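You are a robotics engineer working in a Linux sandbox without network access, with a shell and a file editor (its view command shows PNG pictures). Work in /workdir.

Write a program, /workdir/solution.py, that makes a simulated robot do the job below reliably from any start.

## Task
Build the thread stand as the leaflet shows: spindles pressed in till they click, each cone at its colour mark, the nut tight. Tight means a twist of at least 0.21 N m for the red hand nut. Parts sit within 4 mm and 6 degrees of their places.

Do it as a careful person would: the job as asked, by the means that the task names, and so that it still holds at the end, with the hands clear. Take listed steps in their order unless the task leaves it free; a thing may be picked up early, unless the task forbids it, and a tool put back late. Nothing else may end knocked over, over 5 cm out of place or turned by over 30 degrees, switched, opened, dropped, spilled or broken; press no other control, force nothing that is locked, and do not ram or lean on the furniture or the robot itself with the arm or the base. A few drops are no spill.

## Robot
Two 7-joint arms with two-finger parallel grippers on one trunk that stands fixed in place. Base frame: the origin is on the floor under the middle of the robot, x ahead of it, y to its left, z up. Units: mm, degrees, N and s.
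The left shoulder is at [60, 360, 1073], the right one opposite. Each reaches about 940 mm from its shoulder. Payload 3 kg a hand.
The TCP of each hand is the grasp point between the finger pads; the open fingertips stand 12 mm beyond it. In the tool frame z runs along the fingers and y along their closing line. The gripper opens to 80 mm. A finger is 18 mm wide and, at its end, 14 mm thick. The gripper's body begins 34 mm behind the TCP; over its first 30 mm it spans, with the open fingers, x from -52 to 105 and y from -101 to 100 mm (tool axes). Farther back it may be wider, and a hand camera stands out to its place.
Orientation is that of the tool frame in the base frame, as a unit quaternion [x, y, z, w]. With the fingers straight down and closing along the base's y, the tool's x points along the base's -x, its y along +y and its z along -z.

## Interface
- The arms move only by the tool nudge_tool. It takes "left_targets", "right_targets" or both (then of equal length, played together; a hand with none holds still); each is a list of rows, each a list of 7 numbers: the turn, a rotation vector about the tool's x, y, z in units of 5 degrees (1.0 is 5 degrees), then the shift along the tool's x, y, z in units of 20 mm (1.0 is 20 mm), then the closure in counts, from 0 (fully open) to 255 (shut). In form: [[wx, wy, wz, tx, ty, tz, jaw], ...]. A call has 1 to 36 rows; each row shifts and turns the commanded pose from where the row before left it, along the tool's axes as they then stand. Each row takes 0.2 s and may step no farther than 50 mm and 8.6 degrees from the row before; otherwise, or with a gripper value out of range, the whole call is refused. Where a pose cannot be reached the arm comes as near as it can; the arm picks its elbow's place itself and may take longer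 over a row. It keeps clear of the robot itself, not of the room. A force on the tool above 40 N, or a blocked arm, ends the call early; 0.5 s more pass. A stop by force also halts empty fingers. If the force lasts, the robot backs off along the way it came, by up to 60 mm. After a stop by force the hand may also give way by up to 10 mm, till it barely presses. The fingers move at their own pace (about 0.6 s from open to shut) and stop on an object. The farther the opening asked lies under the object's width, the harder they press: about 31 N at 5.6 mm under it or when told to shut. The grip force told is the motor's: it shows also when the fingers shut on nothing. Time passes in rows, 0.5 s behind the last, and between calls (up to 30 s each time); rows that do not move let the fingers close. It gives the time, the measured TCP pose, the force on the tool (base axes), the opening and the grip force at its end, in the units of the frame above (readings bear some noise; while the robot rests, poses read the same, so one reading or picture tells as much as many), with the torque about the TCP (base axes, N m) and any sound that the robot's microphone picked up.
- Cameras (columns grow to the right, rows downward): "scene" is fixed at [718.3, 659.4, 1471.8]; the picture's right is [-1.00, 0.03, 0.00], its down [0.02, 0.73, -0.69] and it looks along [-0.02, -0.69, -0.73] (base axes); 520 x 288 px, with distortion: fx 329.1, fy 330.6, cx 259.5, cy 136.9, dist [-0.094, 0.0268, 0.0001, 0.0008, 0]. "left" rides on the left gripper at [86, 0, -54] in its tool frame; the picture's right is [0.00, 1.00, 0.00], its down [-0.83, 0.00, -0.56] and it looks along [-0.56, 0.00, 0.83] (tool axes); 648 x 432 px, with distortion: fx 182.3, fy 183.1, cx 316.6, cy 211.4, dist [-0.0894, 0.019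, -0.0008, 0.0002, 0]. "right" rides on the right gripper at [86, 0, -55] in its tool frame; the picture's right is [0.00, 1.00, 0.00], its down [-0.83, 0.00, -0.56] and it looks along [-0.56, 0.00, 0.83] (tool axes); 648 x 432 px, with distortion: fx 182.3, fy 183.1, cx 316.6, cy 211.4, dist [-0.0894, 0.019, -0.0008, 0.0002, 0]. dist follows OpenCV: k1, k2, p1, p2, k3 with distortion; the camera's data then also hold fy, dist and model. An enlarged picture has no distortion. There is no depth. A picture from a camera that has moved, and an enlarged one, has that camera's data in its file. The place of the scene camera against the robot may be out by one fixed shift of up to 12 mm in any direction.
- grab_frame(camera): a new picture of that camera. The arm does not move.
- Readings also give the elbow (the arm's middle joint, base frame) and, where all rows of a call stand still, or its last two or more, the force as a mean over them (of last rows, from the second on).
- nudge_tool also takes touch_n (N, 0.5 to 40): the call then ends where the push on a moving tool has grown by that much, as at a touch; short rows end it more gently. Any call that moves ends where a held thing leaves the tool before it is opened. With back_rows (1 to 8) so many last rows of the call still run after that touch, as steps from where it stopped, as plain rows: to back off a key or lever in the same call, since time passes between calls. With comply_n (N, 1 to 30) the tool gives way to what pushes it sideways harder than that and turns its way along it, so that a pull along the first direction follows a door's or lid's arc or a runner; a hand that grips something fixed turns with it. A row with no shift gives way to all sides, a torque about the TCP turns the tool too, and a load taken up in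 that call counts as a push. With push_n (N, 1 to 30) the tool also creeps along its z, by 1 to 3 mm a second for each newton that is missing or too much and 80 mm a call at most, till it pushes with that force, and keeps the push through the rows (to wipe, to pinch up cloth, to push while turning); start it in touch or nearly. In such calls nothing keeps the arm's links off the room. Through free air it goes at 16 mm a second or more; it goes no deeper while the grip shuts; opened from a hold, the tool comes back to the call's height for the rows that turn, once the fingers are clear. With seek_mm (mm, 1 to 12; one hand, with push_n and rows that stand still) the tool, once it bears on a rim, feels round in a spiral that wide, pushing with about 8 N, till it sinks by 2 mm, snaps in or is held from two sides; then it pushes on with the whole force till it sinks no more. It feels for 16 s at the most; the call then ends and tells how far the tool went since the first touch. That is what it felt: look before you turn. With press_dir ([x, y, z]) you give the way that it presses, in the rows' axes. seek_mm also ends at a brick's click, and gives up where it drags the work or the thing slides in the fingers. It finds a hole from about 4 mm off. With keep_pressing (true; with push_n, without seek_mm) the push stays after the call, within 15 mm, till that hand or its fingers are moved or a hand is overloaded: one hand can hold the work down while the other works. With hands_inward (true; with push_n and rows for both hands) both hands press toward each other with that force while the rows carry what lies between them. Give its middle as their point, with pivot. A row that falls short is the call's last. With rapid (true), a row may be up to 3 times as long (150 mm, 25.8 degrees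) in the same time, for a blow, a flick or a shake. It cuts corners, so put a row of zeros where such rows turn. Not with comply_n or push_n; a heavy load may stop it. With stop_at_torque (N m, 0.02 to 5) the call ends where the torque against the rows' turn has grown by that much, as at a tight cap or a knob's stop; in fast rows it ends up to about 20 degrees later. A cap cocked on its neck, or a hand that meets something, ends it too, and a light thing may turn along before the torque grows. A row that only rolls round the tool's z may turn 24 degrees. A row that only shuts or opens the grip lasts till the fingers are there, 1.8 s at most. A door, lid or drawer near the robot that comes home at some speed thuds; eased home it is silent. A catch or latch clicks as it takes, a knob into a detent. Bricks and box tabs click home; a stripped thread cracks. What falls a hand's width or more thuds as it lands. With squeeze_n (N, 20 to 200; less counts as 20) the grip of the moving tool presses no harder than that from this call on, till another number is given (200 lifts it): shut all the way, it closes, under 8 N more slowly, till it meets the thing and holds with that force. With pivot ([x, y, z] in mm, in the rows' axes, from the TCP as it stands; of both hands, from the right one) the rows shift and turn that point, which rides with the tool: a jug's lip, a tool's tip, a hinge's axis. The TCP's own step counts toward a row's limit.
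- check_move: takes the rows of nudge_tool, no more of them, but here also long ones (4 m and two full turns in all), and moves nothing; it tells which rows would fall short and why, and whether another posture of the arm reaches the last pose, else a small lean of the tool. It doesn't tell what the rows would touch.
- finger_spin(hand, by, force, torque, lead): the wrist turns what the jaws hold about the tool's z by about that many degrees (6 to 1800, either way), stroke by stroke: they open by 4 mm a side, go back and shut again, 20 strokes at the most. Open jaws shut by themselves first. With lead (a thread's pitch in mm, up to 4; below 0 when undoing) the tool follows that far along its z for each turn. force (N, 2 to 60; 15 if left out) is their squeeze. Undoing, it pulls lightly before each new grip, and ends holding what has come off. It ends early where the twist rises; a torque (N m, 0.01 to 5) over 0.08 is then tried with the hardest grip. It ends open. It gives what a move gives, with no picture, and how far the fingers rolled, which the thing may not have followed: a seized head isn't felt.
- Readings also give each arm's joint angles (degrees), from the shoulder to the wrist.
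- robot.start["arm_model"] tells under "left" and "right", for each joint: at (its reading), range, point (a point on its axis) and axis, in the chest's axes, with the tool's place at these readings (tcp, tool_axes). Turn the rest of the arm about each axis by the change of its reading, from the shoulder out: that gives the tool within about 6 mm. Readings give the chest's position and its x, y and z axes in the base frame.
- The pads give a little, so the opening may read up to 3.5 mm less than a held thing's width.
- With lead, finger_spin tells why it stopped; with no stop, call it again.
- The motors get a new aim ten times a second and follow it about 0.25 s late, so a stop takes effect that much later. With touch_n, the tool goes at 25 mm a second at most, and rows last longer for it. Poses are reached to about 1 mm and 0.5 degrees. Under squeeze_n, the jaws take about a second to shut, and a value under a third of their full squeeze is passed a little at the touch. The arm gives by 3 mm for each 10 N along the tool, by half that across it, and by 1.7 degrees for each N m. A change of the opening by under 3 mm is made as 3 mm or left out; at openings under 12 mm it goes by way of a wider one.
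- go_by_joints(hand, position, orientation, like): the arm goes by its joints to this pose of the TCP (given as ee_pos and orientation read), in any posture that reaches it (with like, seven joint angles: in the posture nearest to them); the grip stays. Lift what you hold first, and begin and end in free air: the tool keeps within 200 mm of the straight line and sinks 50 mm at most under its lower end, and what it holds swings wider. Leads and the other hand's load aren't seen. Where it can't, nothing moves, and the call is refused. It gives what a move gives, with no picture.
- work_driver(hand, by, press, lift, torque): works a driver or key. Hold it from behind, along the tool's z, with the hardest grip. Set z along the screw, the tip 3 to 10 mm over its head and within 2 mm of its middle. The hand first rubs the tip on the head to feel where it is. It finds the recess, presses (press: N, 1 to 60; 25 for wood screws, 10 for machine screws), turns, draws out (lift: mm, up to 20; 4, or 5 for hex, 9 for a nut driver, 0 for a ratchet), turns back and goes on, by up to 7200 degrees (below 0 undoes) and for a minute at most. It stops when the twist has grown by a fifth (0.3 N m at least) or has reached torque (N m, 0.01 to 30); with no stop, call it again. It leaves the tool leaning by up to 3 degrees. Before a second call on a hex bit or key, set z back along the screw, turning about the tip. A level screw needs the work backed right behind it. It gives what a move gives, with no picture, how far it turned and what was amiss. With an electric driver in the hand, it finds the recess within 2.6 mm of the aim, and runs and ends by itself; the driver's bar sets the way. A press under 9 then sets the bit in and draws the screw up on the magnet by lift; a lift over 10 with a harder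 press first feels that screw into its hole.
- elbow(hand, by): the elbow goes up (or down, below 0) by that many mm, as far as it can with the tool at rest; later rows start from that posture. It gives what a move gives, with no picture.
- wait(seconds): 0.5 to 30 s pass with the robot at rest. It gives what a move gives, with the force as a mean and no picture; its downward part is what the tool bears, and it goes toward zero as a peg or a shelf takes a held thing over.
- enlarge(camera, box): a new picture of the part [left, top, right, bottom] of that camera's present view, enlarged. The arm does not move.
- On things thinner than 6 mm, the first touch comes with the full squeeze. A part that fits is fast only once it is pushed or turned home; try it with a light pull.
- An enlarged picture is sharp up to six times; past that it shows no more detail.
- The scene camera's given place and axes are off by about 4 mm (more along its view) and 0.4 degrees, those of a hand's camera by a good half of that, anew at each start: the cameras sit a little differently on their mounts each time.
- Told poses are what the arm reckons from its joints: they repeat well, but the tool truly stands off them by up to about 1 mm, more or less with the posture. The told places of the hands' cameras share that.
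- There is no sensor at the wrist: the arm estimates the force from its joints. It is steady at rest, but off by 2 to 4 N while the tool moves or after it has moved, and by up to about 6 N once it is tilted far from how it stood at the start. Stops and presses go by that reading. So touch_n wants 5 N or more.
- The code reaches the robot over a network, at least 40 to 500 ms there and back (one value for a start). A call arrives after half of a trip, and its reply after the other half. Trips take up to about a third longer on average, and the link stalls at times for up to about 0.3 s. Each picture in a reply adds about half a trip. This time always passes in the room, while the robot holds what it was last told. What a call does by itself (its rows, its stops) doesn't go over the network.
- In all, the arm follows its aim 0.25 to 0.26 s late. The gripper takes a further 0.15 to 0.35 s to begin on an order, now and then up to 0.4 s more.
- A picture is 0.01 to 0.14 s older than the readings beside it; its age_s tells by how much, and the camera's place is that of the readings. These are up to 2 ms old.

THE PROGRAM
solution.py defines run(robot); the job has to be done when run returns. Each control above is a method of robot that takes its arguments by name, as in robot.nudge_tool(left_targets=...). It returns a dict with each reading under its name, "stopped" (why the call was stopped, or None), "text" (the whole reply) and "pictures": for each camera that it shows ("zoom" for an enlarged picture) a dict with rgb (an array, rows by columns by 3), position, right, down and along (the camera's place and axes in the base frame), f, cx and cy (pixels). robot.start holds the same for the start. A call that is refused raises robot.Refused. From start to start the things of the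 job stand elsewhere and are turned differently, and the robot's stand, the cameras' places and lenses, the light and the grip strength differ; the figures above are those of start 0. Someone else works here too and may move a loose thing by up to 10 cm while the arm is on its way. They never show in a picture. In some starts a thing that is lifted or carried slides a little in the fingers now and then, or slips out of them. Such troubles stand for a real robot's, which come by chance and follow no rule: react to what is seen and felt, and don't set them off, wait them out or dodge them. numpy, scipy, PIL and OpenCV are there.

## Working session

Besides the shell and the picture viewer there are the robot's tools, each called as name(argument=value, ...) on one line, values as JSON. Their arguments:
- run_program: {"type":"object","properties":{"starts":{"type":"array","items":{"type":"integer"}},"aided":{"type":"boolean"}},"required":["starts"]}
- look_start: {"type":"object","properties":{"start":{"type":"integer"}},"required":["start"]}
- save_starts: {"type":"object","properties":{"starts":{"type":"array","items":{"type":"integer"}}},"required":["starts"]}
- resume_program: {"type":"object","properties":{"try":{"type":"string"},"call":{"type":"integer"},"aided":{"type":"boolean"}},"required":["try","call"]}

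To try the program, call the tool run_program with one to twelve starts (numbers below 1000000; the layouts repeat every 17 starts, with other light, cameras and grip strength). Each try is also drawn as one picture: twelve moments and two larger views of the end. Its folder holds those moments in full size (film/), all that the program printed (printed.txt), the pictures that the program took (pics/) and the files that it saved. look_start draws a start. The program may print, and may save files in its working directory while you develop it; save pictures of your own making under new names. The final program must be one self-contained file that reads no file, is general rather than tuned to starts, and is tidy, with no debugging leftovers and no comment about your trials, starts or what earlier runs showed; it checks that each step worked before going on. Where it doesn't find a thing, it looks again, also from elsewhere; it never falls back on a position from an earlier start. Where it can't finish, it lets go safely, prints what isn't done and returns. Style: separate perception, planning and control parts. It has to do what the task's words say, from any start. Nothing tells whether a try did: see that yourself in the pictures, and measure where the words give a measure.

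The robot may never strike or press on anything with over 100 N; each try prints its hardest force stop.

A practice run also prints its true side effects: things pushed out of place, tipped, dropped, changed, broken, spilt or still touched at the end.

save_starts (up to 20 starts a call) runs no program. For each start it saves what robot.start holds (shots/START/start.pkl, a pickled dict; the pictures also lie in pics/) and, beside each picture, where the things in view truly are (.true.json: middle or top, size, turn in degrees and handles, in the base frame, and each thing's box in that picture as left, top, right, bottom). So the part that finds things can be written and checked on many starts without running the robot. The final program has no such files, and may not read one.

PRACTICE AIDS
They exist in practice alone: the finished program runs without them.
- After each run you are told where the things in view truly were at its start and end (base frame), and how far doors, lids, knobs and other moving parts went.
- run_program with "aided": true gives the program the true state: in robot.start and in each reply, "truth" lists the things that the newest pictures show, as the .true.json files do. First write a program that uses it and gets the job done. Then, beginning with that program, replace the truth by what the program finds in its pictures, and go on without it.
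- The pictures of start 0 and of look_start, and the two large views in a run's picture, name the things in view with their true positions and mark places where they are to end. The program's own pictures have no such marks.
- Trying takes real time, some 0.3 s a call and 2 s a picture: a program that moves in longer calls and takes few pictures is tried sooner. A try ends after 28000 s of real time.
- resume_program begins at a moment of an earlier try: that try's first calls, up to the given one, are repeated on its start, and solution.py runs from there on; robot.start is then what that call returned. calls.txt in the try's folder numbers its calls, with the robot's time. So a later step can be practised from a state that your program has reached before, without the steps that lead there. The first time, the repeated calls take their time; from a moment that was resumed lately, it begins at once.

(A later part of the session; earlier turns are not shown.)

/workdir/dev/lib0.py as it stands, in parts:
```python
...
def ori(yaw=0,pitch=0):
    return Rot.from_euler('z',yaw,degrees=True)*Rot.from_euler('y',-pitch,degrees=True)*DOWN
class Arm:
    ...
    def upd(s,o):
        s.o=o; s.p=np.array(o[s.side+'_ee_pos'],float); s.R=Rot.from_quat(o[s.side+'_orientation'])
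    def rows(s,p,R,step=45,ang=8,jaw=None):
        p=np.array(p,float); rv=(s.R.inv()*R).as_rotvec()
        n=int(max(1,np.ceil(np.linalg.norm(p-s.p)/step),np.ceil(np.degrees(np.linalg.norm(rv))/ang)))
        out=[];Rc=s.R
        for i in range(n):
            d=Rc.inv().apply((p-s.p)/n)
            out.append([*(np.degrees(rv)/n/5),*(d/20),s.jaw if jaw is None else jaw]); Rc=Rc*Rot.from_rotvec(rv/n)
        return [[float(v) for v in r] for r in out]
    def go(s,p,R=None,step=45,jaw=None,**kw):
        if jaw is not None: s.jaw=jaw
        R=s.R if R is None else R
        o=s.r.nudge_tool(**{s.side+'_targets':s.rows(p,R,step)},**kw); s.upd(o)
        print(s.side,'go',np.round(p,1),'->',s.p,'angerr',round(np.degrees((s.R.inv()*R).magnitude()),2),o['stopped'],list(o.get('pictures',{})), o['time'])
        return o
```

run_program(starts=[0], aided=true)

```text
start 0: the program ran to its end; ended at 7 s after 13 calls; force stops 0; side effects: none; picture: runs/003_start0/film.png
truly, at the start (base frame, mm): stand base middle [803.0, 13.0, 762.0], turned -90.0 degrees; black cone plate middle [626.0, -218.0, 745.0], turned -85.0 degrees; cone holder middle [660.0, 133.0, 757.0], turned -86.0 degrees; red thread cone middle [603.0, 299.0, 794.0], turned -64.0 degrees; black cone plate middle [636.0, -297.0, 745.0], turned -88.0 degrees; cone holder middle [709.0, 57.0, 757.0], turned -94.0 degrees; white thread cone middle [817.0, 243.0, 794.0], turned -86.0 degrees; black cone plate middle [732.0, -222.0, 745.0], turned -82.0 degrees; cone holder middle [663.0, -51.0, 757.0], turned -113.0 degrees; blue thread cone middle [832.0, 333.0, 794.0], turned -119.0 degrees; black cone plate middle [720.0, -304.0, 745.0], turned -96.0 degrees; cone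 holder middle [681.0, -120.0, 757.0], turned -111.0 degrees; yellow thread cone middle [684.0, 206.0, 794.0], turned -89.0 degrees; square mast middle [839.0, -237.0, 851.0], turned -98.0 degrees; thread guide bar middle [599.0, -5.0, 746.0], turned -97.0 degrees; spindle middle [833.0, -281.0, 795.0], turned -98.0 degrees
truly, at the end (base frame, mm): stand base middle [803.0, 13.0, 762.0], turned -90.0 degrees; black cone plate middle [626.0, -218.0, 745.0], turned -85.0 degrees; cone holder middle [660.0, 133.0, 757.0], turned -86.0 degrees; red thread cone middle [603.0, 299.0, 794.0], turned -64.0 degrees; black cone plate middle [636.0, -297.0, 745.0], turned -88.0 degrees; cone holder middle [709.0, 57.0, 757.0], turned -94.0 degrees; white thread cone middle [817.0, 243.0, 794.0], turned -86.0 degrees; black cone plate middle [732.0, -222.0, 745.0], turned -82.0 degrees; cone holder middle [663.0, -51.0, 757.0], turned -113.0 degrees; blue thread cone middle [832.0, 333.0, 794.0], turned -119.0 degrees; black cone plate middle [720.0, -304.0, 745.0], turned -96.0 degrees; cone holder middle [681.0, -120.0, 757.0], turned -111.0 degrees; yellow thread cone middle [684.0, 206.0, 794.0], turned -89.0 degrees; square mast middle [839.0, -237.0, 851.0], turned -98.0 degrees; thread guide bar middle [599.0, -5.0, 746.0], turned -97.0 degrees; spindle middle [833.0, -281.0, 795.0], turned -98.0 degrees
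20] -> [ 779.2   13.6 1020.2] angerr 0.41 None [] 1.4
time: 1.4
left_ee_pos: [779.2, 13.6, 1020.2]
left_orientation: [-0.002, 0.967, 0.0, 0.256]
left_wrist_force: [-0.6, 0.3, 2.2]
left_torque: [-0.21, 0.19, -0.08]
left_finger_gap: 80.1
left_grasp_force: 0.2
left_joint angles: [26.8, 36.2, 0.4, 82.5, -22.8, 36.6, 42.8]
left_elbow: [286.0, 244.9, 1279.0]
right_ee_pos: [465.5, -288.7, 1002.4]
right_orientation: [0.0, 1.0, 0.0, 0.0]
right_wrist_force: [0.0, 0.1, 0.3]
right_torque: [0.02, -0.16, -0.1]
right_finger_gap: 80.1
right_grasp_force: 0.0
right_joint angles: [5.4, -18.2, 4.6, 149.1, 1.9, 49.0, 8.5]
right_elbow: [38.8, -355.1, 1398.9]
left joints allow a turn about the tool's z of: [270.0, -110.0]
chest position: [-0.0, -0.1, 1073.1]
chest axes: [[1.0, -0.0001, 0.0001], [0.0001, 1.0, 0.0], [-0.0001, 0.0, 1.0]]
taken
2.04 times; it has an f, cx and cy of its own
{'position': array([ 677.3,   13.6, 1024.5]), 'right': array([-0.0013,  1.    , -0.0015]), 'down': array([0.436 , 0.0019, 0.9   ]), 'along': array([ 9.00e-01,  5.00e-04, -4.36e-01]), 'f': 372.1, 'cx': 304.4, 'cy': 243.4, 'age_s': 0.019, 'rgb': (436, 648, 3)}
4.15 times; it has an f, cx and cy of its own
{'position': array([ 677.4,   13.6, 1024.7]), 'right': array([-0.001 ,  1.    , -0.0017]), 'down': array([0.4352, 0.002 , 0.9003]), 'along': array([ 9.003e-01,  2.000e-04, -4.352e-01]), 'f': 756.4, 'cx': 551.5, 'cy': 398.9, 'age_s': 0.03, 'rgb': (436, 648, 3)}
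4.14 times; it has an f, cx and cy of its own
{'position': array([ 677.4,   13.6, 1024.7]), 'right': array([-0.0011,  1.    , -0.0019]), 'down': array([0.4352, 0.0022, 0.9003]), 'along': array([ 9.003e-01,  2.000e-04, -4.352e-01]), 'f': 754.3, 'cx': 66.9, 'cy': 399.0, 'age_s': 0.04, 'rgb': (436, 648, 3)}
4.15 times; it has an f, cx and cy of its own
{'position': array([ 677.4,   13.6, 1024.7]), 'right': array([-0.0011,  1.    , -0.0019]), 'down': array([0.4353, 0.0022, 0.9003]), 'along': array([ 9.003e-01,  2.000e-04, -4.353e-01]), 'f': 755.7, 'cx': 551.4, 'cy': 48.5, 'age_s': 0.027, 'rgb': (436, 648, 3)}
4.13 times; it has an f, cx and cy of its own
{'position': array([ 677.4,   13.6, 1024.8]), 'right': array([-0.0012,  1.    , -0.0019]), 'down': array([0.4353, 0.0022, 0.9003]), 'along': array([ 9.003e-01,  3.000e-04, -4.353e-01]), 'f': 753.5, 'cx': 66.9, 'cy': 48.3, 'age_s': 0.028, 'rgb': (436, 648, 3)}
left go [830  13 900] -> [808.7  14.4 948.7] angerr 16.54 None [] 4.4
left go [700  13 900] -> [699.4  12.7 900.2] angerr 0.37 None [] 6.4
```

```bash
cd /workdir; ls runs/003_start0 runs/003_start0/pics; cat runs/003_start0/calls.txt; cat runs/003_start0/printed.txt | tail -5
```

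```text
runs/003_start0:
calls.txt
film
film.png
pics
printed.txt
solution.py

runs/003_start0/pics:
000_left.json
000_left.png
000_right.json
000_right.png
000_scene.json
000_scene.png
002_left.json
002_left.png
003_zoom.json
003_zoom.png
004_zoom.json
004_zoom.png
005_zoom.json
005_zoom.png
006_zoom.json
006_zoom.png
007_zoom.json
007_zoom.png
009_left.json
009_left.png
010_zoom.json
010_zoom.png
013_left.json
013_left.png
014_zoom.json
014_zoom.png
1 1.4 s nudge_tool
2 1.6 s grab_frame
3 1.8 s enlarge
4 2.0 s enlarge
5 2.2 s enlarge
6 2.4 s enlarge
7 2.6 s enlarge
8 4.4 s nudge_tool
9 4.5 s grab_frame
10 4.7 s enlarge
11 6.4 s nudge_tool
12 6.5 s grab_frame
13 6.8 s enlarge
{'position': array([ 677.4,   13.6, 1024.7]), 'right': array([-0.0011,  1.    , -0.0019]), 'down': array([0.4353, 0.0022, 0.9003]), 'along': array([ 9.003e-01,  2.000e-04, -4.353e-01]), 'f': 755.7, 'cx': 551.4, 'cy': 48.5, 'age_s': 0.027, 'rgb': (436, 648, 3)}
4.13 times; it has an f, cx and cy of its own
{'position': array([ 677.4,   13.6, 1024.8]), 'right': array([-0.0012,  1.    , -0.0019]), 'down': array([0.4353, 0.0022, 0.9003]), 'along': array([ 9.003e-01,  3.000e-04, -4.353e-01]), 'f': 753.5, 'cx': 66.9, 'cy': 48.3, 'age_s': 0.028, 'rgb': (436, 648, 3)}
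left go [830  13 900] -> [808.7  14.4 948.7] angerr 16.54 None [] 4.4
left go [700  13 900] -> [699.4  12.7 900.2] angerr 0.37 None [] 6.4
```

View /workdir/runs/003_start0/film.png

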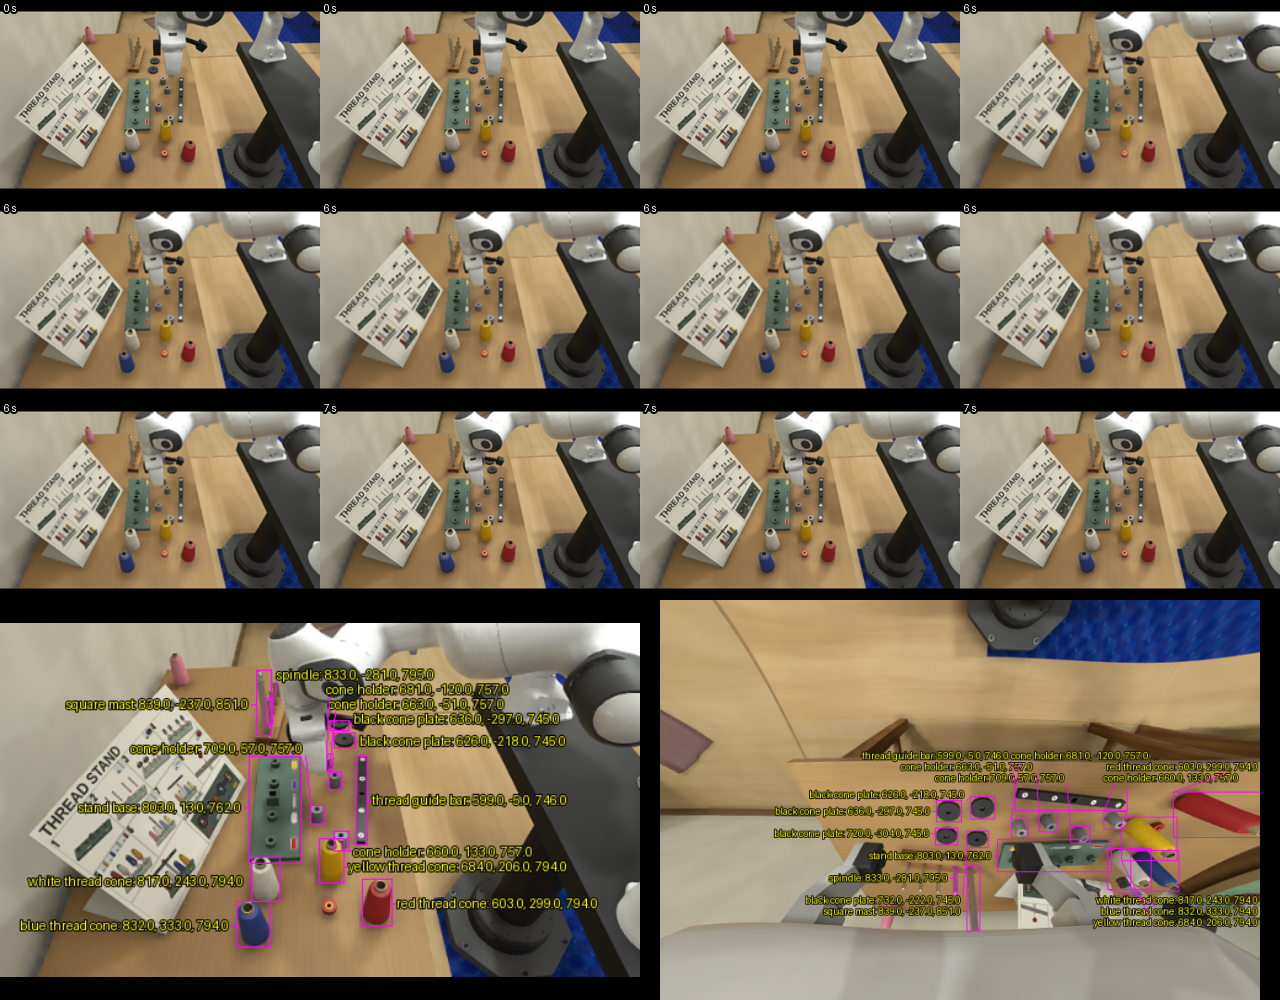

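```bash
cd /workdir; python3 -c "
import cv2,numpy as np
d='runs/003_start0/pics/'
i=[cv2.imread(d+f'00{k}_zoom.png') for k in (4,5,6,7)]
M=np.vstack([np.hstack(i[:2]),np.hstack(i[2:])])
cv2.imwrite('tmp/a.png',cv2.rotate(M,cv2.ROTATE_180))
i=[cv2.resize(cv2.imread(d+k+'.png'),(648,432)) for k in ('002_left','003_zoom','009_left','010_zoom','013_left','014_zoom')]
cv2.imwrite('tmp/b.png',np.vstack([np.hstack(i[:2]),np.hstack(i[2:4]),np.hstack(i[4:])]))
"
```

```text
(no output)
```

View /workdir/tmp/a.png

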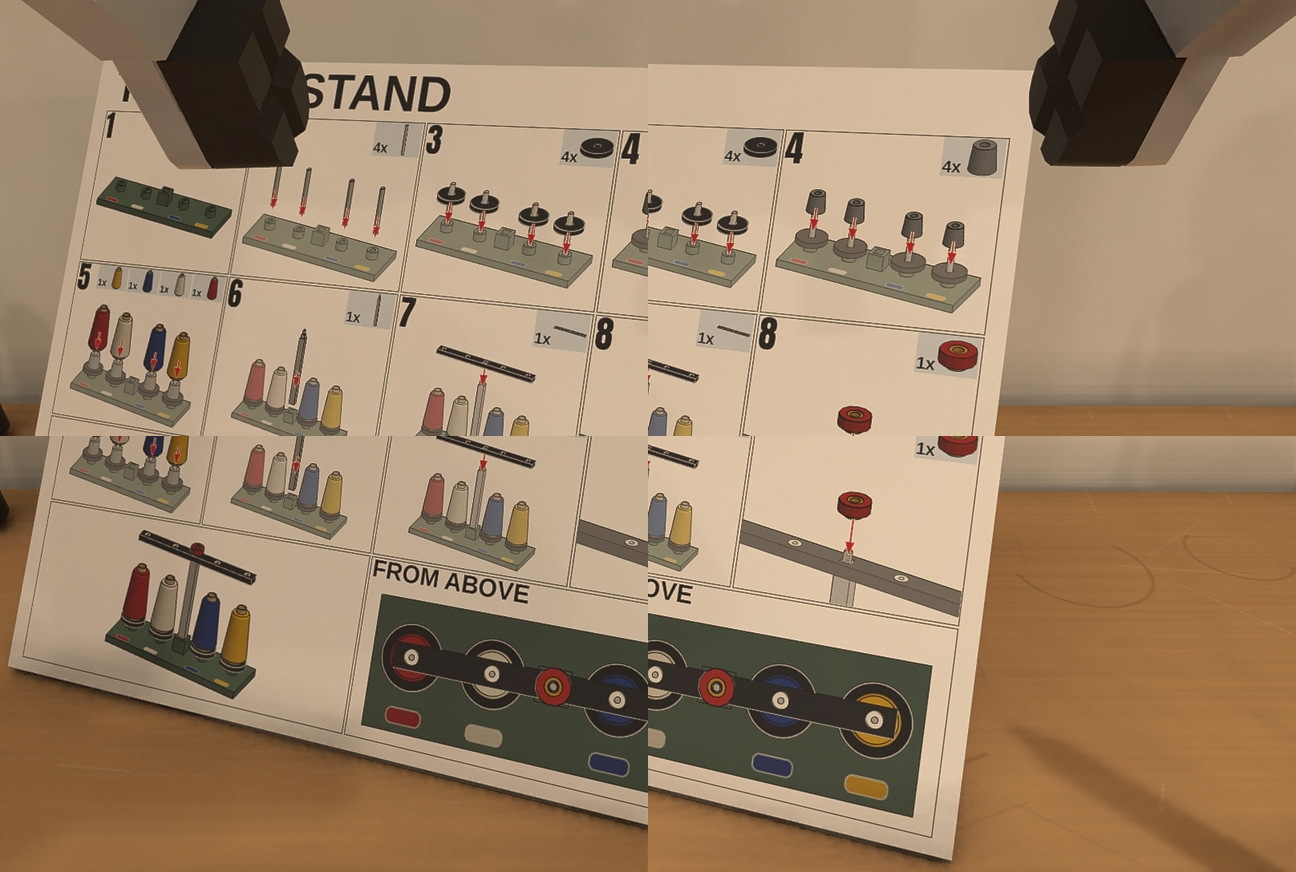

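View /workdir/tmp/b.png

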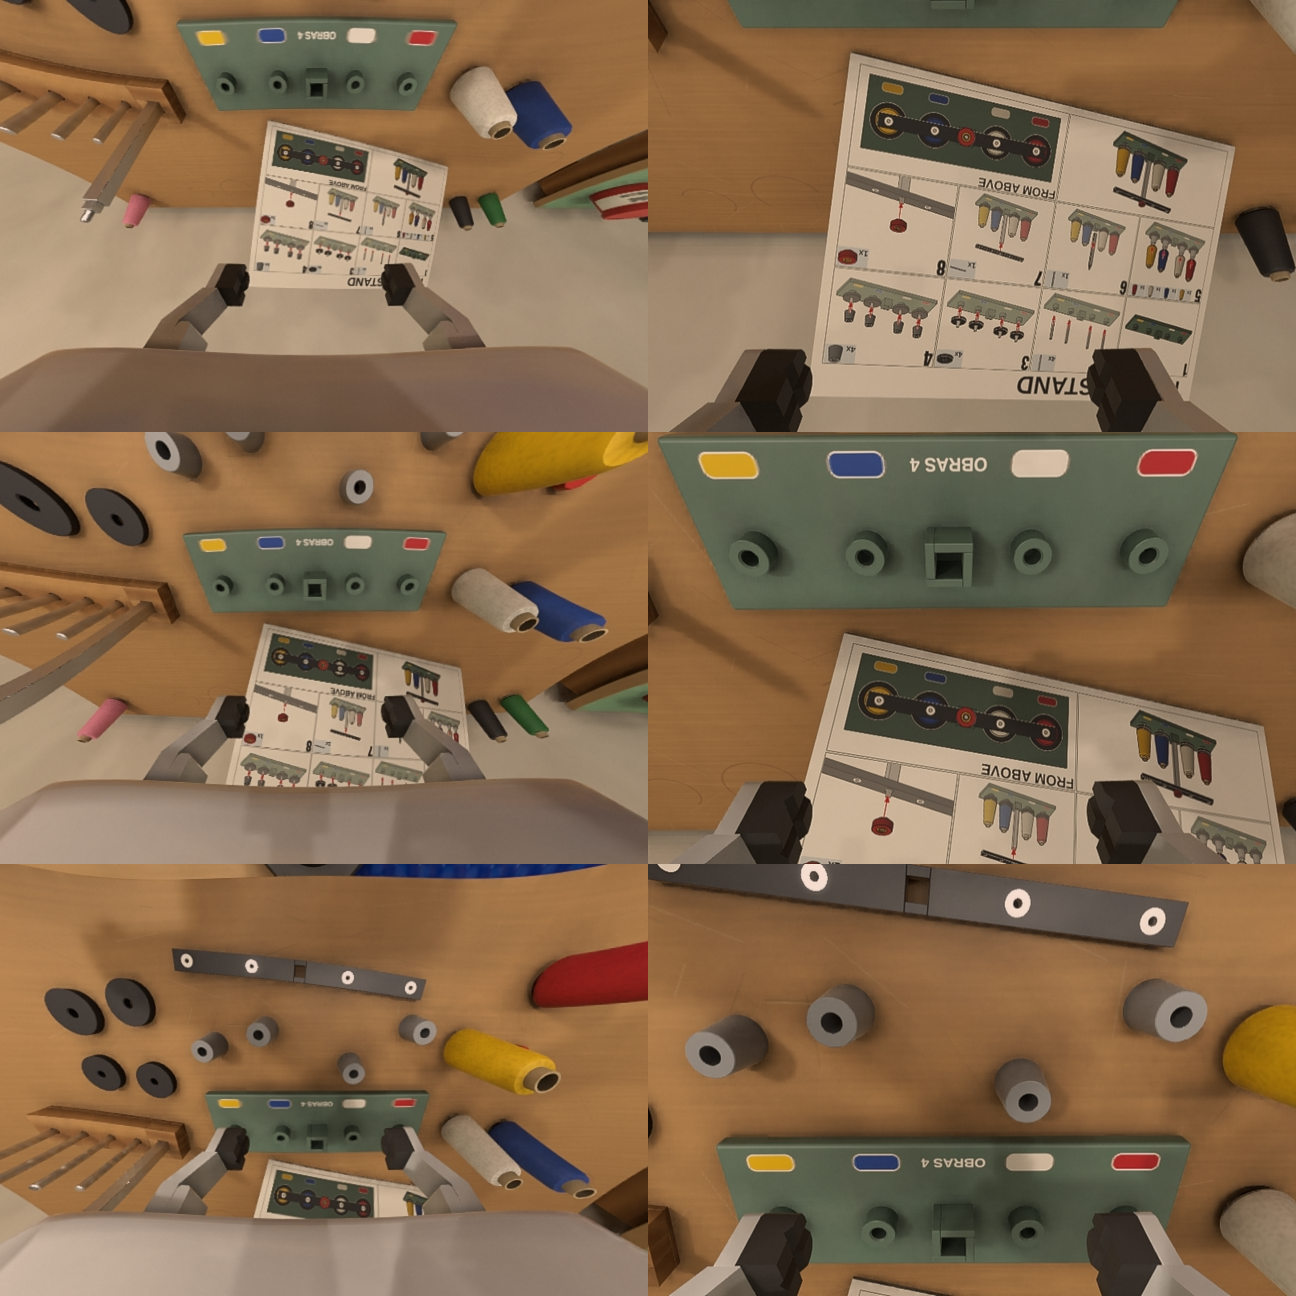

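```bash
cd /workdir; cat >> dev/lib0.py <<'E'
def ori2(yaw=0,pitch=0):
    return ori(yaw,pitch)*Rot.from_euler('z',180,degrees=True)
def zoom_at(robot,side,pic,P,half):
    d=np.array(P,float)-pic['position']; z=d@pic['along']; x=d@pic['right']/z; y=d@pic['down']/z
    r2=x*x+y*y; k=1+pic['dist'][0]*r2+pic['dist'][1]*r2*r2
    u=pic['cx']+pic['f']*x*k; v=pic['cy']+pic['fy']*y*k
    b=[max(0,u-half),max(0,v-half*2/3),min(648,u+half),min(432,v+half*2/3)]
    return robot.enlarge(camera=side,box=[float(t) for t in b])
E
cat dev/lib0.py > solution.py; cat >> solution.py <<'E'
def run(robot):
    L=Arm(robot,'left'); R=Arm(robot,'right')
    R.go([560,-170,1020],ori(0,0),jaw=170)
    L.go([560,170,1120],ori(-90,50))
    pic=robot.grab_frame(camera='left')['pictures']['left']
    zoom_at(robot,'left',pic,[540,-170,1080],75)
    R.go([560,-120,1020],ori(90,0))
    zoom_at(robot,'left',pic,[560,-120,1080],90)
    R.go([560,-120,1020],ori(90,0),jaw=0)
    zoom_at(robot,'left',pic,[560,-120,1040],60)
    L.go([600,250,1050],ori(-90,0))
    L.go([600,250,1050],ori(-170,0))
    o=L.go([700,150,980],ori2(0,45)); print(o['text'])
    robot.grab_frame(camera='left')
    R.go([600,-250,1020],ori(170,0))
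    o=R.go([700,-300,950],ori2(0,45)); print(o['text'])
    robot.grab_frame(camera='right')
    o=R.go([770,-340,880],ori2(0,45)); print(o['text'])
    pic=robot.grab_frame(camera='right')['pictures']['right']
    zoom_at(robot,'right',pic,[830,-310,800],140)
    o=L.go([790,50,830],ori2(-20,45)); print(o['text'])
    pic=robot.grab_frame(camera='left')['pictures']['left']
    o=zoom_at(robot,'left',pic,[815,60,768],55); print(o.get('truth'))
    o=zoom_at(robot,'left',pic,[815,13,784],55)
    for p in ([626,-218,760],[576,-200,760],[560,-280,760],[815,133,840],[815,60,840],[815,13,950]):
        print(p,robot.check_move(right_targets=R.rows(p,ori2(20,45)))['text'])
E
```

```text
(no output)
```

run_program(starts=[0], aided=true)

```text
start 0: the program ran to its end; ended at 27 s after 28 calls; force stops 0; side effects: none; picture: runs/004_start0/film.png
truly, at the start (base frame, mm): stand base middle [803.0, 13.0, 762.0], turned -90.0 degrees; black cone plate middle [626.0, -218.0, 745.0], turned -85.0 degrees; cone holder middle [660.0, 133.0, 757.0], turned -86.0 degrees; red thread cone middle [603.0, 299.0, 794.0], turned -64.0 degrees; black cone plate middle [636.0, -297.0, 745.0], turned -88.0 degrees; cone holder middle [709.0, 57.0, 757.0], turned -94.0 degrees; white thread cone middle [817.0, 243.0, 794.0], turned -86.0 degrees; black cone plate middle [732.0, -222.0, 745.0], turned -82.0 degrees; cone holder middle [663.0, -51.0, 757.0], turned -113.0 degrees; blue thread cone middle [832.0, 333.0, 794.0], turned -119.0 degrees; black cone plate middle [720.0, -304.0, 745.0], turned -96.0 degrees; cone holder middle [681.0, -120.0, 757.0], turned -111.0 degrees; yellow thread cone middle [684.0, 206.0, 794.0], turned -89.0 degrees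; square mast middle [839.0, -237.0, 851.0], turned -98.0 degrees; thread guide bar middle [599.0, -5.0, 746.0], turned -97.0 degrees; spindle middle [833.0, -281.0, 795.0], turned -98.0 degrees
truly, at the end (base frame, mm): stand base middle [803.0, 13.0, 762.0], turned -90.0 degrees; black cone plate middle [626.0, -218.0, 745.0], turned -85.0 degrees; cone holder middle [660.0, 133.0, 757.0], turned -86.0 degrees; red thread cone middle [603.0, 299.0, 794.0], turned -64.0 degrees; black cone plate middle [636.0, -297.0, 745.0], turned -88.0 degrees; cone holder middle [709.0, 57.0, 757.0], turned -94.0 degrees; white thread cone middle [817.0, 243.0, 794.0], turned -86.0 degrees; black cone plate middle [732.0, -222.0, 745.0], turned -82.0 degrees; cone holder middle [663.0, -51.0, 757.0], turned -113.0 degrees; blue thread cone middle [832.0, 333.0, 794.0], turned -119.0 degrees; black cone plate middle [720.0, -304.0, 745.0], turned -96.0 degrees; cone holder middle [681.0, -120.0, 757.0], turned -111.0 degrees; yellow thread cone middle [684.0, 206.0, 794.0], turned -89.0 degrees; square mast middle [839.0, -237.0, 851.0], turned -98.0 degrees; thread guide bar middle [599.0, -5.0, 746.0], turned -97.0 degrees; spindle middle [833.0, -281.0, 795.0], turned -98.0 degrees
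, 34.0], 'yaw': -94.0, 'tilt': 0, 'foot_top_z': [740.0, 774.0]}, {'name': 'white thread cone', 'centre': [817.0, 243.0, 794.0], 'size': [54.0, 54.0, 108.0], 'yaw': -86.0, 'tilt': 0, 'foot_top_z': [740.0, 848.0]}, {'name': 'black cone plate', 'centre': [732.0, -222.0, 745.0], 'size': [56.0, 56.0, 10.0], 'yaw': -82.0, 'tilt': 0, 'foot_top_z': [740.0, 750.0]}, {'name': 'cone holder', 'centre': [663.0, -51.0, 757.0], 'size': [33.0, 31.0, 34.0], 'yaw': -113.0, 'tilt': 0, 'foot_top_z': [740.0, 774.0]}, {'name': 'blue thread cone', 'centre': [832.0, 333.0, 794.0], 'size': [54.0, 54.0, 108.0], 'yaw': -119.0, 'tilt': 0, 'foot_top_z': [740.0, 848.0]}, {'name': 'black cone plate', 'centre': [720.0, -304.0, 745.0], 'size': [56.0, 56.0, 10.0], 'yaw': -96.0, 'tilt': 0, 'foot_top_z': [740.0, 750.0]}, {'name': 'cone holder', 'centre': [681.0, -120.0, 757.0], 'size': [33.0, 31.0, 34.0], 'yaw': -111.0, 'tilt': 0, 'foot_top_z': [740.0, 774.0]}, {'name': 'yellow thread cone', 'centre': [684.0, 206.0, 794.0], 'size': [54.0, 54.0, 108.0], 'yaw': -89.0, 'tilt': 0, 'foot_top_z': [740.0, 848.0]}, {'name': 'square mast', 'centre': [839.0, -237.0, 851.0], 'size': [16.0, 16.0, 213.0], 'yaw': -98.0, 'tilt': 0, 'foot_top_z': [745.0, 958.0]}, {'name': 'thread guide bar', 'centre': [599.0, -5.0, 746.0], 'size': [280.0, 22.0, 12.0], 'yaw': -97.0, 'tilt': 0, 'foot_top_z': [740.0, 752.0]}, {'name': 'spindle', 'centre': [833.0, -281.0, 795.0], 'size': [10.0, 10.0, 100.0], 'yaw': -98.0, 'tilt': 0, 'foot_top_z': [745.0, 845.0]}]
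[626, -218, 760] right hand would fall short: row 3, 4, 5 (row 3: joint 6 at its end (1 is at the shoulder); short by 13.0 mm and 1.0 degrees; another posture of the arm reaches the last pose)
[576, -200, 760] right hand would fall short: row 3, 4, 5, 6 (row 3: joint 6 at its end (1 is at the shoulder); short by 17.0 mm and 1.0 degrees; another posture of the arm reaches the last pose)
[560, -280, 760] right hand would fall short: row 3, 4, 5, 6 (row 3: joint 6 at its end (1 is at the shoulder); short by 22.0 mm and 2.0 degrees; another posture of the arm reaches the last pose)
[815, 133, 840] right hand would fall short: row 9, 10, 11 (row 9: the arm would meet the other arm; short by 24.0 mm and 1.0 degrees; no clear posture reaches the last pose from here)
[815, 60, 840] right hand would fall short: row 9 (row 9: the arm would meet the other arm; short by 45.0 mm and 2.0 degrees; no clear posture reaches the last pose from here)
[815, 13, 950] every row is in reach
```

```bash
cd /workdir; grep -E " go |joint angles|allow" runs/004_start0/printed.txt | cut -c1-150; cat > dev/mont.py <<'E'
import sys,cv2,numpy as np,glob,os
# usage: mont.py run cols [rot] ids...
run=glob.glob(f'runs/{sys.argv[1]}_*')[0]; cols=int(sys.argv[2]); ids=sys.argv[3:]
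W=int(os.environ.get('W',648)); H=W*2//3
fs=[f for f in sorted(glob.glob(run+'/pics/*.png')) if not os.path.basename(f).startswith('000')]
if ids: fs=[f for f in fs if str(int(os.path.basename(f).split('_')[0])) in ids]
ims=[]
for f in fs:
    i=cv2.resize(cv2.imread(f),(W,H),interpolation=cv2.INTER_AREA); cv2.putText(i,os.path.basename(f)[:-4],(3,14),0,0.5,(0,255,255),1); ims.append(i)
while len(ims)%cols: ims.append(np.zeros_like(ims[0]))
cv2.imwrite('tmp/m.png',np.vstack([np.hstack(ims[i:i+cols]) for i in range(0,len(ims),cols)]))
print([os.path.basename(f) for f in fs])
E
python3 dev/mont.py 004 2
```

```text
right go [ 560 -170 1020] -> [ 560.3 -169.2 1020.1] angerr 0.16 None [] 1.4
left go [ 560  170 1120] -> [ 559.7  170.  1120.7] angerr 0.39 None [] 4.7
right go [ 560 -120 1020] -> [ 559.9 -120.6 1019.5] angerr 0.4 None [] 8.1
right go [ 560 -120 1020] -> [ 559.8 -120.3 1020. ] angerr 0.11 None [] 9.8
left go [ 600  250 1050] -> [ 600.9  250.4 1049.6] angerr 0.26 None [] 12.0
left go [ 600  250 1050] -> [ 599.6  249.2 1049.2] angerr 0.61 None [] 14.8
left go [700 150 980] -> [701.  151.3 980.9] angerr 0.62 None [] 16.7
left_joint angles: [28.3, 19.9, -16.0, 116.1, -77.8, 5.8, -88.5]
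right_joint angles: [10.4, 4.5, 15.5, 121.0, -1.5, 54.8, -63.2]
left joints allow a turn about the tool's z of: [120.0, -330.0]
right go [ 600 -250 1020] -> [ 600.1 -249.3 1020.5] angerr 0.12 None [] 19.8
right go [ 700 -300  950] -> [ 699.1 -301.1  950.4] angerr 0.48 None [] 21.9
left_joint angles: [28.2, 20.0, -15.8, 116.1, -77.7, 5.8, -88.6]
right_joint angles: [43.4, 28.7, -49.5, 126.4, -52.5, -21.1, -115.2]
right joints allow a turn about the tool's z of: [360.0, -120.0]
right go [ 770 -340  880] -> [ 770.6 -339.4  880.3] angerr 0.18 None [] 23.3
left_joint angles: [28.2, 20.0, -15.9, 116.1, -77.9, 5.7, -88.5]
right_joint angles: [25.5, 45.2, -37.6, 107.6, -54.4, -24.7, -111.3]
right joints allow a turn about the tool's z of: [360.0, -110.0]
left go [790  50 830] -> [789.2  49.6 829.8] angerr 0.27 None [] 25.5
left_joint angles: [19.7, 56.1, -5.3, 79.7, -79.4, -5.5, -99.7]
right_joint angles: [25.7, 45.3, -37.9, 107.6, -54.1, -24.9, -111.5]
left joints allow a turn about the tool's z of: [110.0, -360.0]
['003_left.png', '004_zoom.png', '007_zoom.png', '009_zoom.png', '014_left.png', '018_right.png', '020_right.png', '021_zoom.png', '024_left.png', '025_zoom.png', '026_zoom.png']
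```

View /workdir/tmp/m.png

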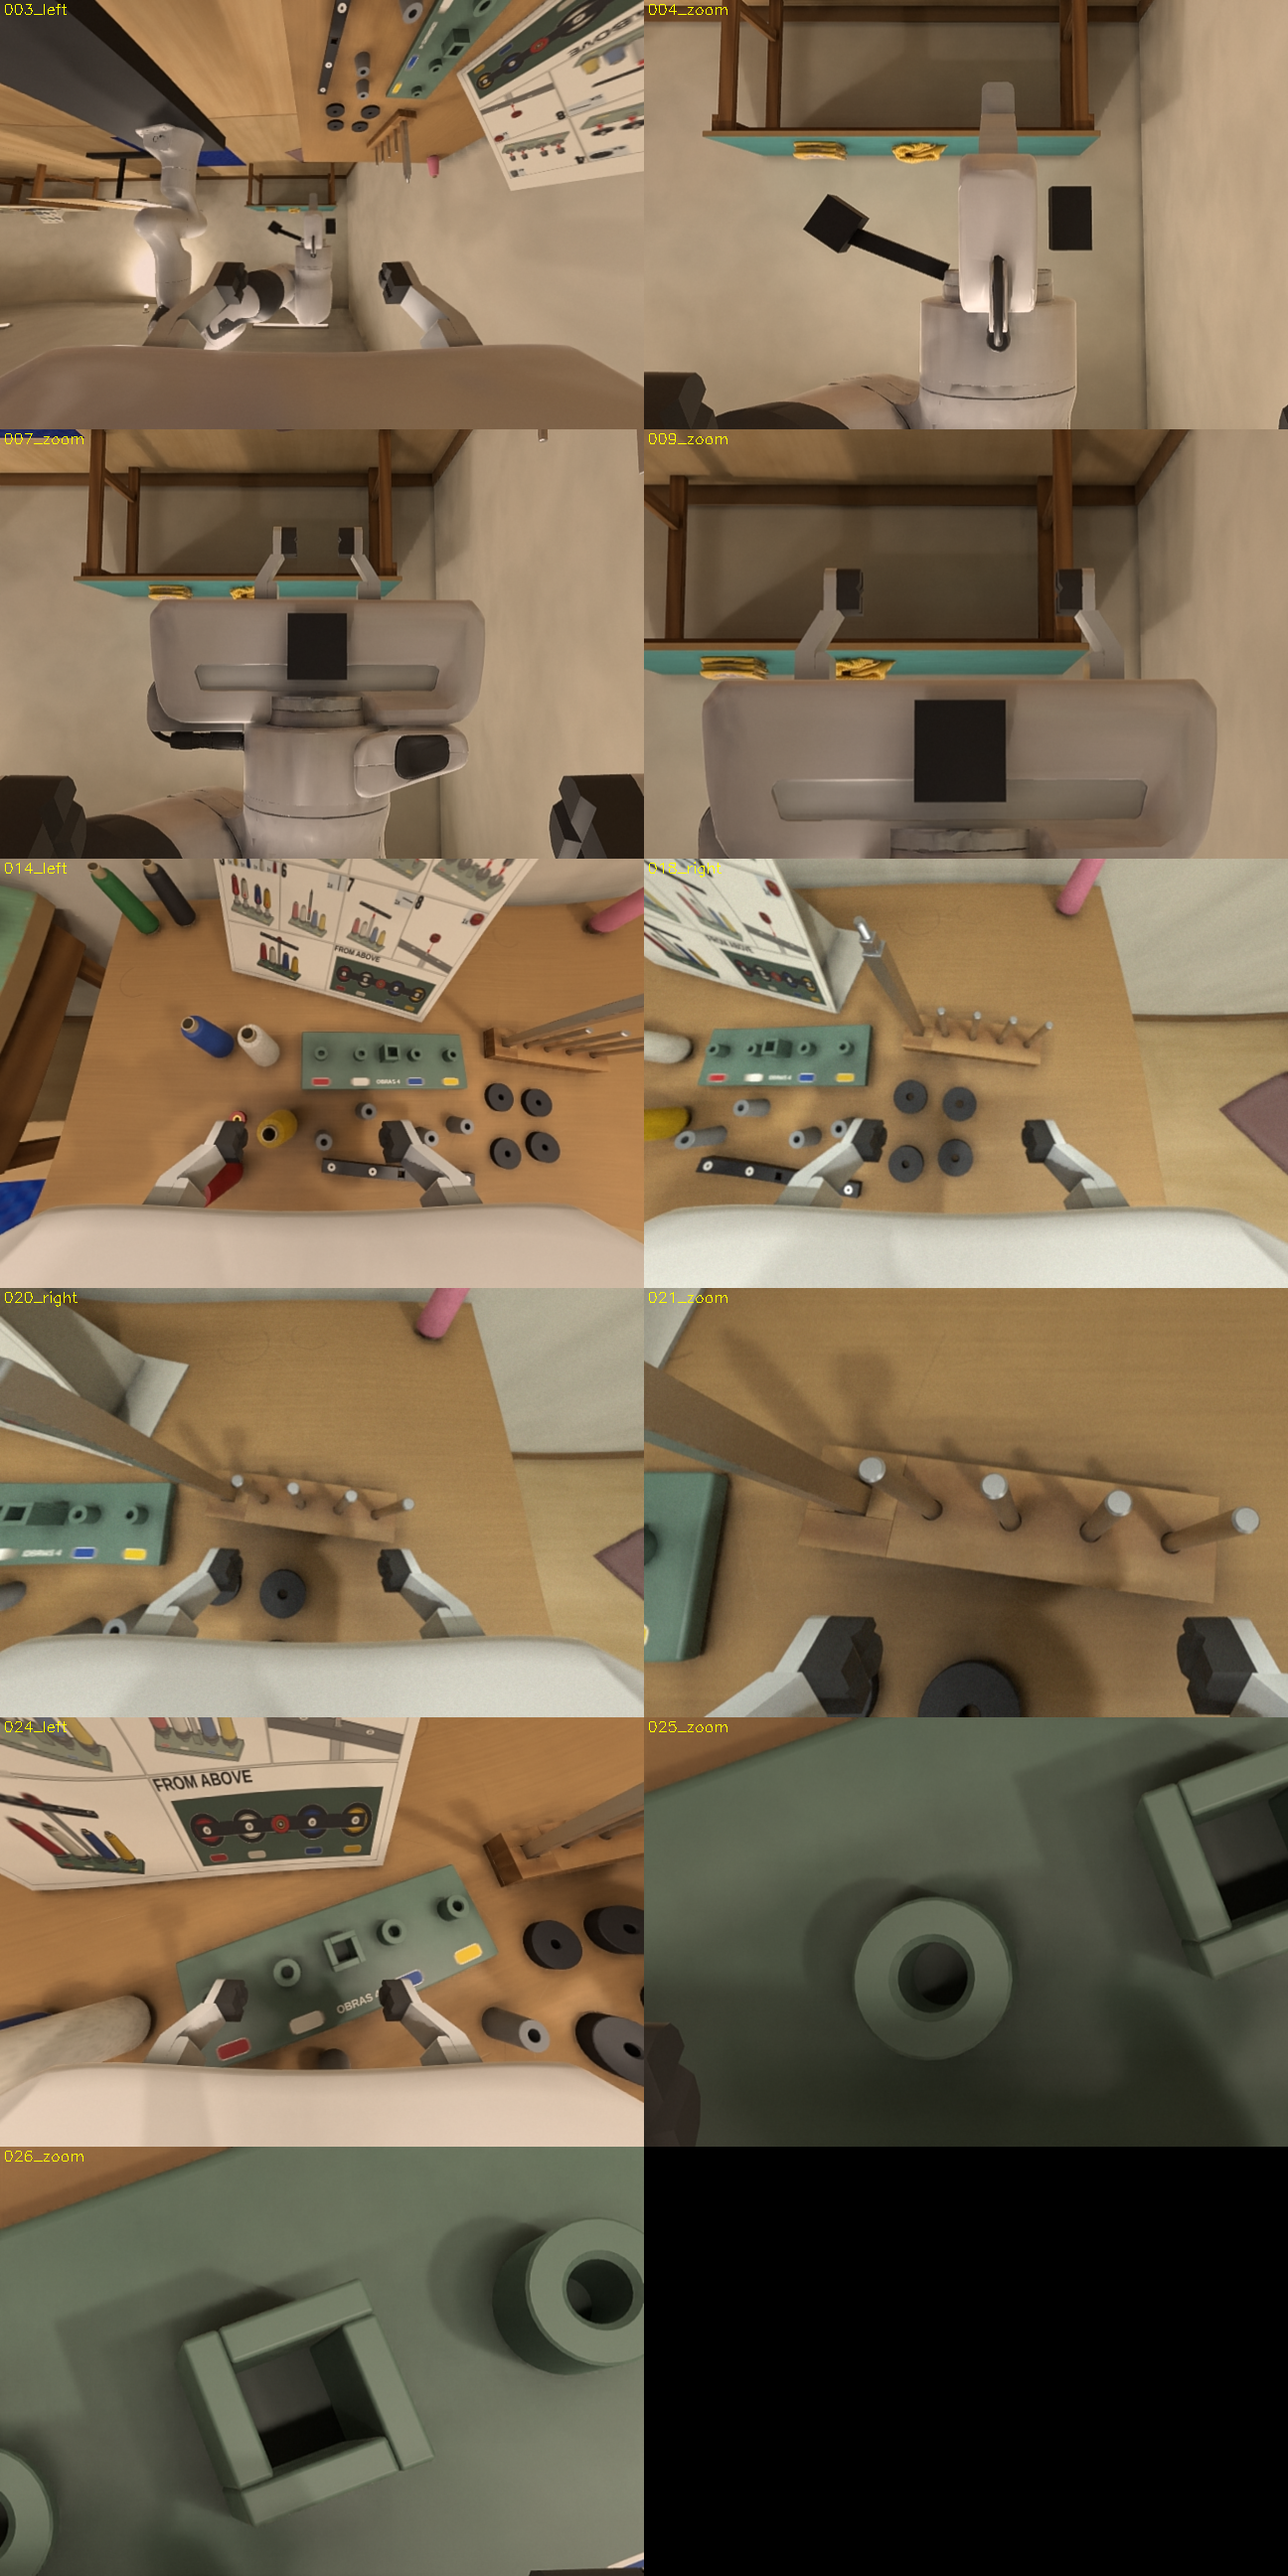

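```bash
cd /workdir; cat > dev/geo.py <<'E'
import json,glob,numpy as np,cv2
def load(run,i):
    f=glob.glob(f'/workdir/runs/{run}_*/pics/{i:03d}_*.json'); f=[x for x in f if 'true' not in x][0]
    c=json.load(open(f)); c={k:(np.array(v) if isinstance(v,list) else v) for k,v in c.items()}
    c['rgb']=cv2.imread(f[:-5]+'.png')[:,:,::-1].copy(); return c
def ray(c,u,v):
    x=(u-c['cx'])/c['f']; y=(v-c['cy'])/c.get('fy',c['f'])
    if 'dist' in c:
        K=np.array([[c['f'],0,c['cx']],[0,c['fy'],c['cy']],[0,0,1.]])
        x,y=cv2.undistortPointsIter(np.array([[[u,v]]],float),K,np.array(c['dist'],float),None,None,(3,50,1e-8)).ravel()
    return c['along']+x*c['right']+y*c['down']
def hit(c,u,v,val,ax=2):
    d=ray(c,u,v); return c['position']+d*(val-c['position'][ax])/d[ax]
def tri(obs):
    A=np.zeros((3,3));b=np.zeros(3)
    for c,u,v in obs:
        d=ray(c,u,v); d/=np.linalg.norm(d); M=np.eye(3)-np.outer(d,d); A+=M;b+=M@c['position']
    return np.linalg.solve(A,b)
def top(c,z,x0,x1,y0,y1,res):
    xs=np.arange(x1,x0,-res); ys=np.arange(y1,y0,-res); X,Y=np.meshgrid(xs,ys,indexing='ij')
    D=np.stack([X,Y,np.full_like(X,z)],-1)-c['position']; w=D@c['along']; x=D@c['right']/w; y=D@c['down']/w
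    if 'dist' in c:
        k1,k2,p1,p2,_=c['dist']; r2=x*x+y*y; k=1+k1*r2+k2*r2*r2
        x,y=x*k+2*p1*x*y+p2*(r2+2*x*x), y*k+p1*(r2+2*y*y)+2*p2*x*y
    return cv2.remap(c['rgb'],(c['cx']+c['f']*x).astype('f4'),(c['cy']+c.get('fy',c['f'])*y).astype('f4'),cv2.INTER_CUBIC)
E
python3 - <<'E'
import sys; sys.path.insert(0,'dev')
from geo import *
np.set_printoptions(precision=1,suppress=True)
c=load('004',4); s=1296/1288; T=np.array([560.3,-169.2,1020.1])
for n,u,v,y in [('tipL',982,82,27),('tipR',1014,82,27),('handL',959,162,95),('handR',1035,162,95),('hand bot',995,154,90),('handtopL',960,310,90),('box',1050,186,17),('box',1091,186,17),('box',1091,250,17),('cam',836,194,12),('cam',804,228,12),('cam',867,216,12),('cam',836,252,12),('stalk',860,228,5),('stalk',948,265,5),('fl',921,298,0),('fl',1076,298,0)]:
    p=hit(c,(u-644)*s,v*s*c['rgb'].shape[0]/432,T[1]+y,1)-T; print(n,'tool x,z',-p[0].round(1),-p[2].round(1))
c=load('004',9); T=np.array([559.8,-120.3,1020.])
for n,u,v,y in [('tip',826,569,9),('tip',862,569,9),('tip',1058,569,9),('tip',1094,569,9),('padend',862,613,9),('knee',824,608,9),('knee',796,650,9),('base',795,680,9),('base',829,680,9),('hand',718,680,18),('hand',703,705,18),('hand',1216,705,18),('box',915,700,52),('box',1006,801,52)]:
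    p=hit(c,(u-644)*s,(v*s-864/2*1)*c['rgb'].shape[0]/432,T[1]+y,1)-T; print(n,'tool y,z',-p[0].round(1),-p[2].round(1))
c=load('004',25)
for z in (762,766,770):
  print(z,[hit(c,(u-644)*s,(v*s-432*4)*c['rgb'].shape[0]/432,z) for u,v in [(853,1978),(1012,1978),(889,1978),(975,1978),(899,1978),(969,1978)]])
E
```

```text
tipL tool x,z 11.4 10.8
tipR tool x,z -6.1 10.8
handL tool x,z 20.0 -39.6
handR tool x,z -14.2 -39.6
hand bot tool x,z 3.8 -35.5
handtopL tool x,z 19.5 -106.4
box tool x,z -26.0 -46.1
box tool x,z -48.7 -46.1
box tool x,z -48.2 -81.5
cam tool x,z 93.1 -50.3
cam tool x,z 110.4 -69.3
cam tool x,z 75.6 -62.6
cam tool x,z 92.3 -82.6
stalk tool x,z 80.6 -69.3
stalk tool x,z 30.8 -90.2
fl tool x,z 46.3 -109.1
fl tool x,z -41.4 -109.1
tip tool y,z 55.5 9.7
tip tool y,z 41.1 9.7
tip tool y,z -37.3 9.8
tip tool y,z -51.7 9.8
padend tool y,z 40.9 -8.2
knee tool y,z 56.0 -6.2
knee tool y,z 66.9 -23.2
base tool y,z 67.0 -35.3
base tool y,z 53.6 -35.2
hand tool y,z 95.1 -36.1
hand tool y,z 100.6 -45.8
hand tool y,z -96.7 -45.8
box tool y,z 17.5 -46.3
box tool y,z -14.2 -81.6
762 [array([814. ,  80.8, 762. ]), array([805.5,  57.3, 762. ]), array([812.1,  75.5, 762. ]), array([807.5,  62.8, 762. ]), array([811.5,  74. , 762. ]), array([807.8,  63.7, 762. ])]
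766 [array([813.9,  79.8, 766. ]), array([805.6,  57. , 766. ]), array([812. ,  74.7, 766. ]), array([807.5,  62.3, 766. ]), array([811.5,  73.2, 766. ]), array([807.8,  63.2, 766. ])]
770 [array([813.8,  78.9, 770. ]), array([805.7,  56.6, 770. ]), array([811.9,  73.9, 770. ]), array([807.6,  61.8, 770. ]), array([811.4,  72.5, 770. ]), array([807.9,  62.7, 770. ])]
```

```bash
cd /workdir; cat dev/lib0.py > solution.py; cat >> solution.py <<'E'
def run(robot):
    L=Arm(robot,'left'); R=Arm(robot,'right')
    R.go([560,-330,1020],ori(90,0)); R.go([560,-330,1020],ori(170,0))
    o=R.go([680,-420,900],ori2(0,30)); print(o['right_joint angles'])
    for jaw in (0,128,255):
        R.jaw=jaw
        o=robot.nudge_tool(right_targets=[[0,0,0,0,0,0,jaw]]*6); R.upd(o); print(R.p,o['right_finger_gap'],o['right_grasp_force'],o['right_wrist_force'])
        g=o['right_finger_gap']
        o=robot.enlarge(camera='right',box=[316.6-54+g*0.95,250,316.6+54+g*0.95,322])
    o=R.go([760,-300,900],ori2(10,30),jaw=0)
    pic=robot.grab_frame(camera='right')['pictures']['right']
    zoom_at(robot,'right',pic,[826,-325,845],54)
    zoom_at(robot,'right',pic,[732,-222,750],54)
    o=R.go([760,-240,990],ori2(10,30),jaw=0)
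    pic=robot.grab_frame(camera='right')['pictures']['right']
    zoom_at(robot,'right',pic,[839,-237,945],54)
    o=R.go([730,-240,930],ori2(0,65),jaw=0)
    pic=robot.grab_frame(camera='right')['pictures']['right']
    zoom_at(robot,'right',pic,[839,-237,940],54)
    o=R.go([600,-330,1000],ori2(0,30),jaw=0)
    L.go([600,250,1050],ori(-90,0))
    L.go([600,250,1050],ori(-170,0))
    o=L.go([760,13,900],ori2(0,30)); print(o['left_joint angles'])
    pic=robot.grab_frame(camera='left')['pictures']['left']
    zoom_at(robot,'left',pic,[803,13,760],140)
    o=L.go([620,13,860],ori2(0,25)); print(o['left_joint angles'])
    pic=robot.grab_frame(camera='left')['pictures']['left']
    zoom_at(robot,'left',pic,[709,57,765],54)
    o=L.go([550,-5,830],ori2(0,20)); print(o['left_joint angles'])
    pic=robot.grab_frame(camera='left')['pictures']['left']
    zoom_at(robot,'left',pic,[599,-5,752],54)
    o=L.go([600,100,920],ori2(0,20))
    o=L.go([650,290,900],ori2(0,30)); print(o['left_joint angles'])
    pic=robot.grab_frame(camera='left')['pictures']['left']
    o=zoom_at(robot,'left',pic,[690,290,750],54); print([t for t in o['truth'] if 'box' in t])
    o=zoom_at(robot,'left',pic,[817,243,800],70)
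E
```

```text
(no output)
```

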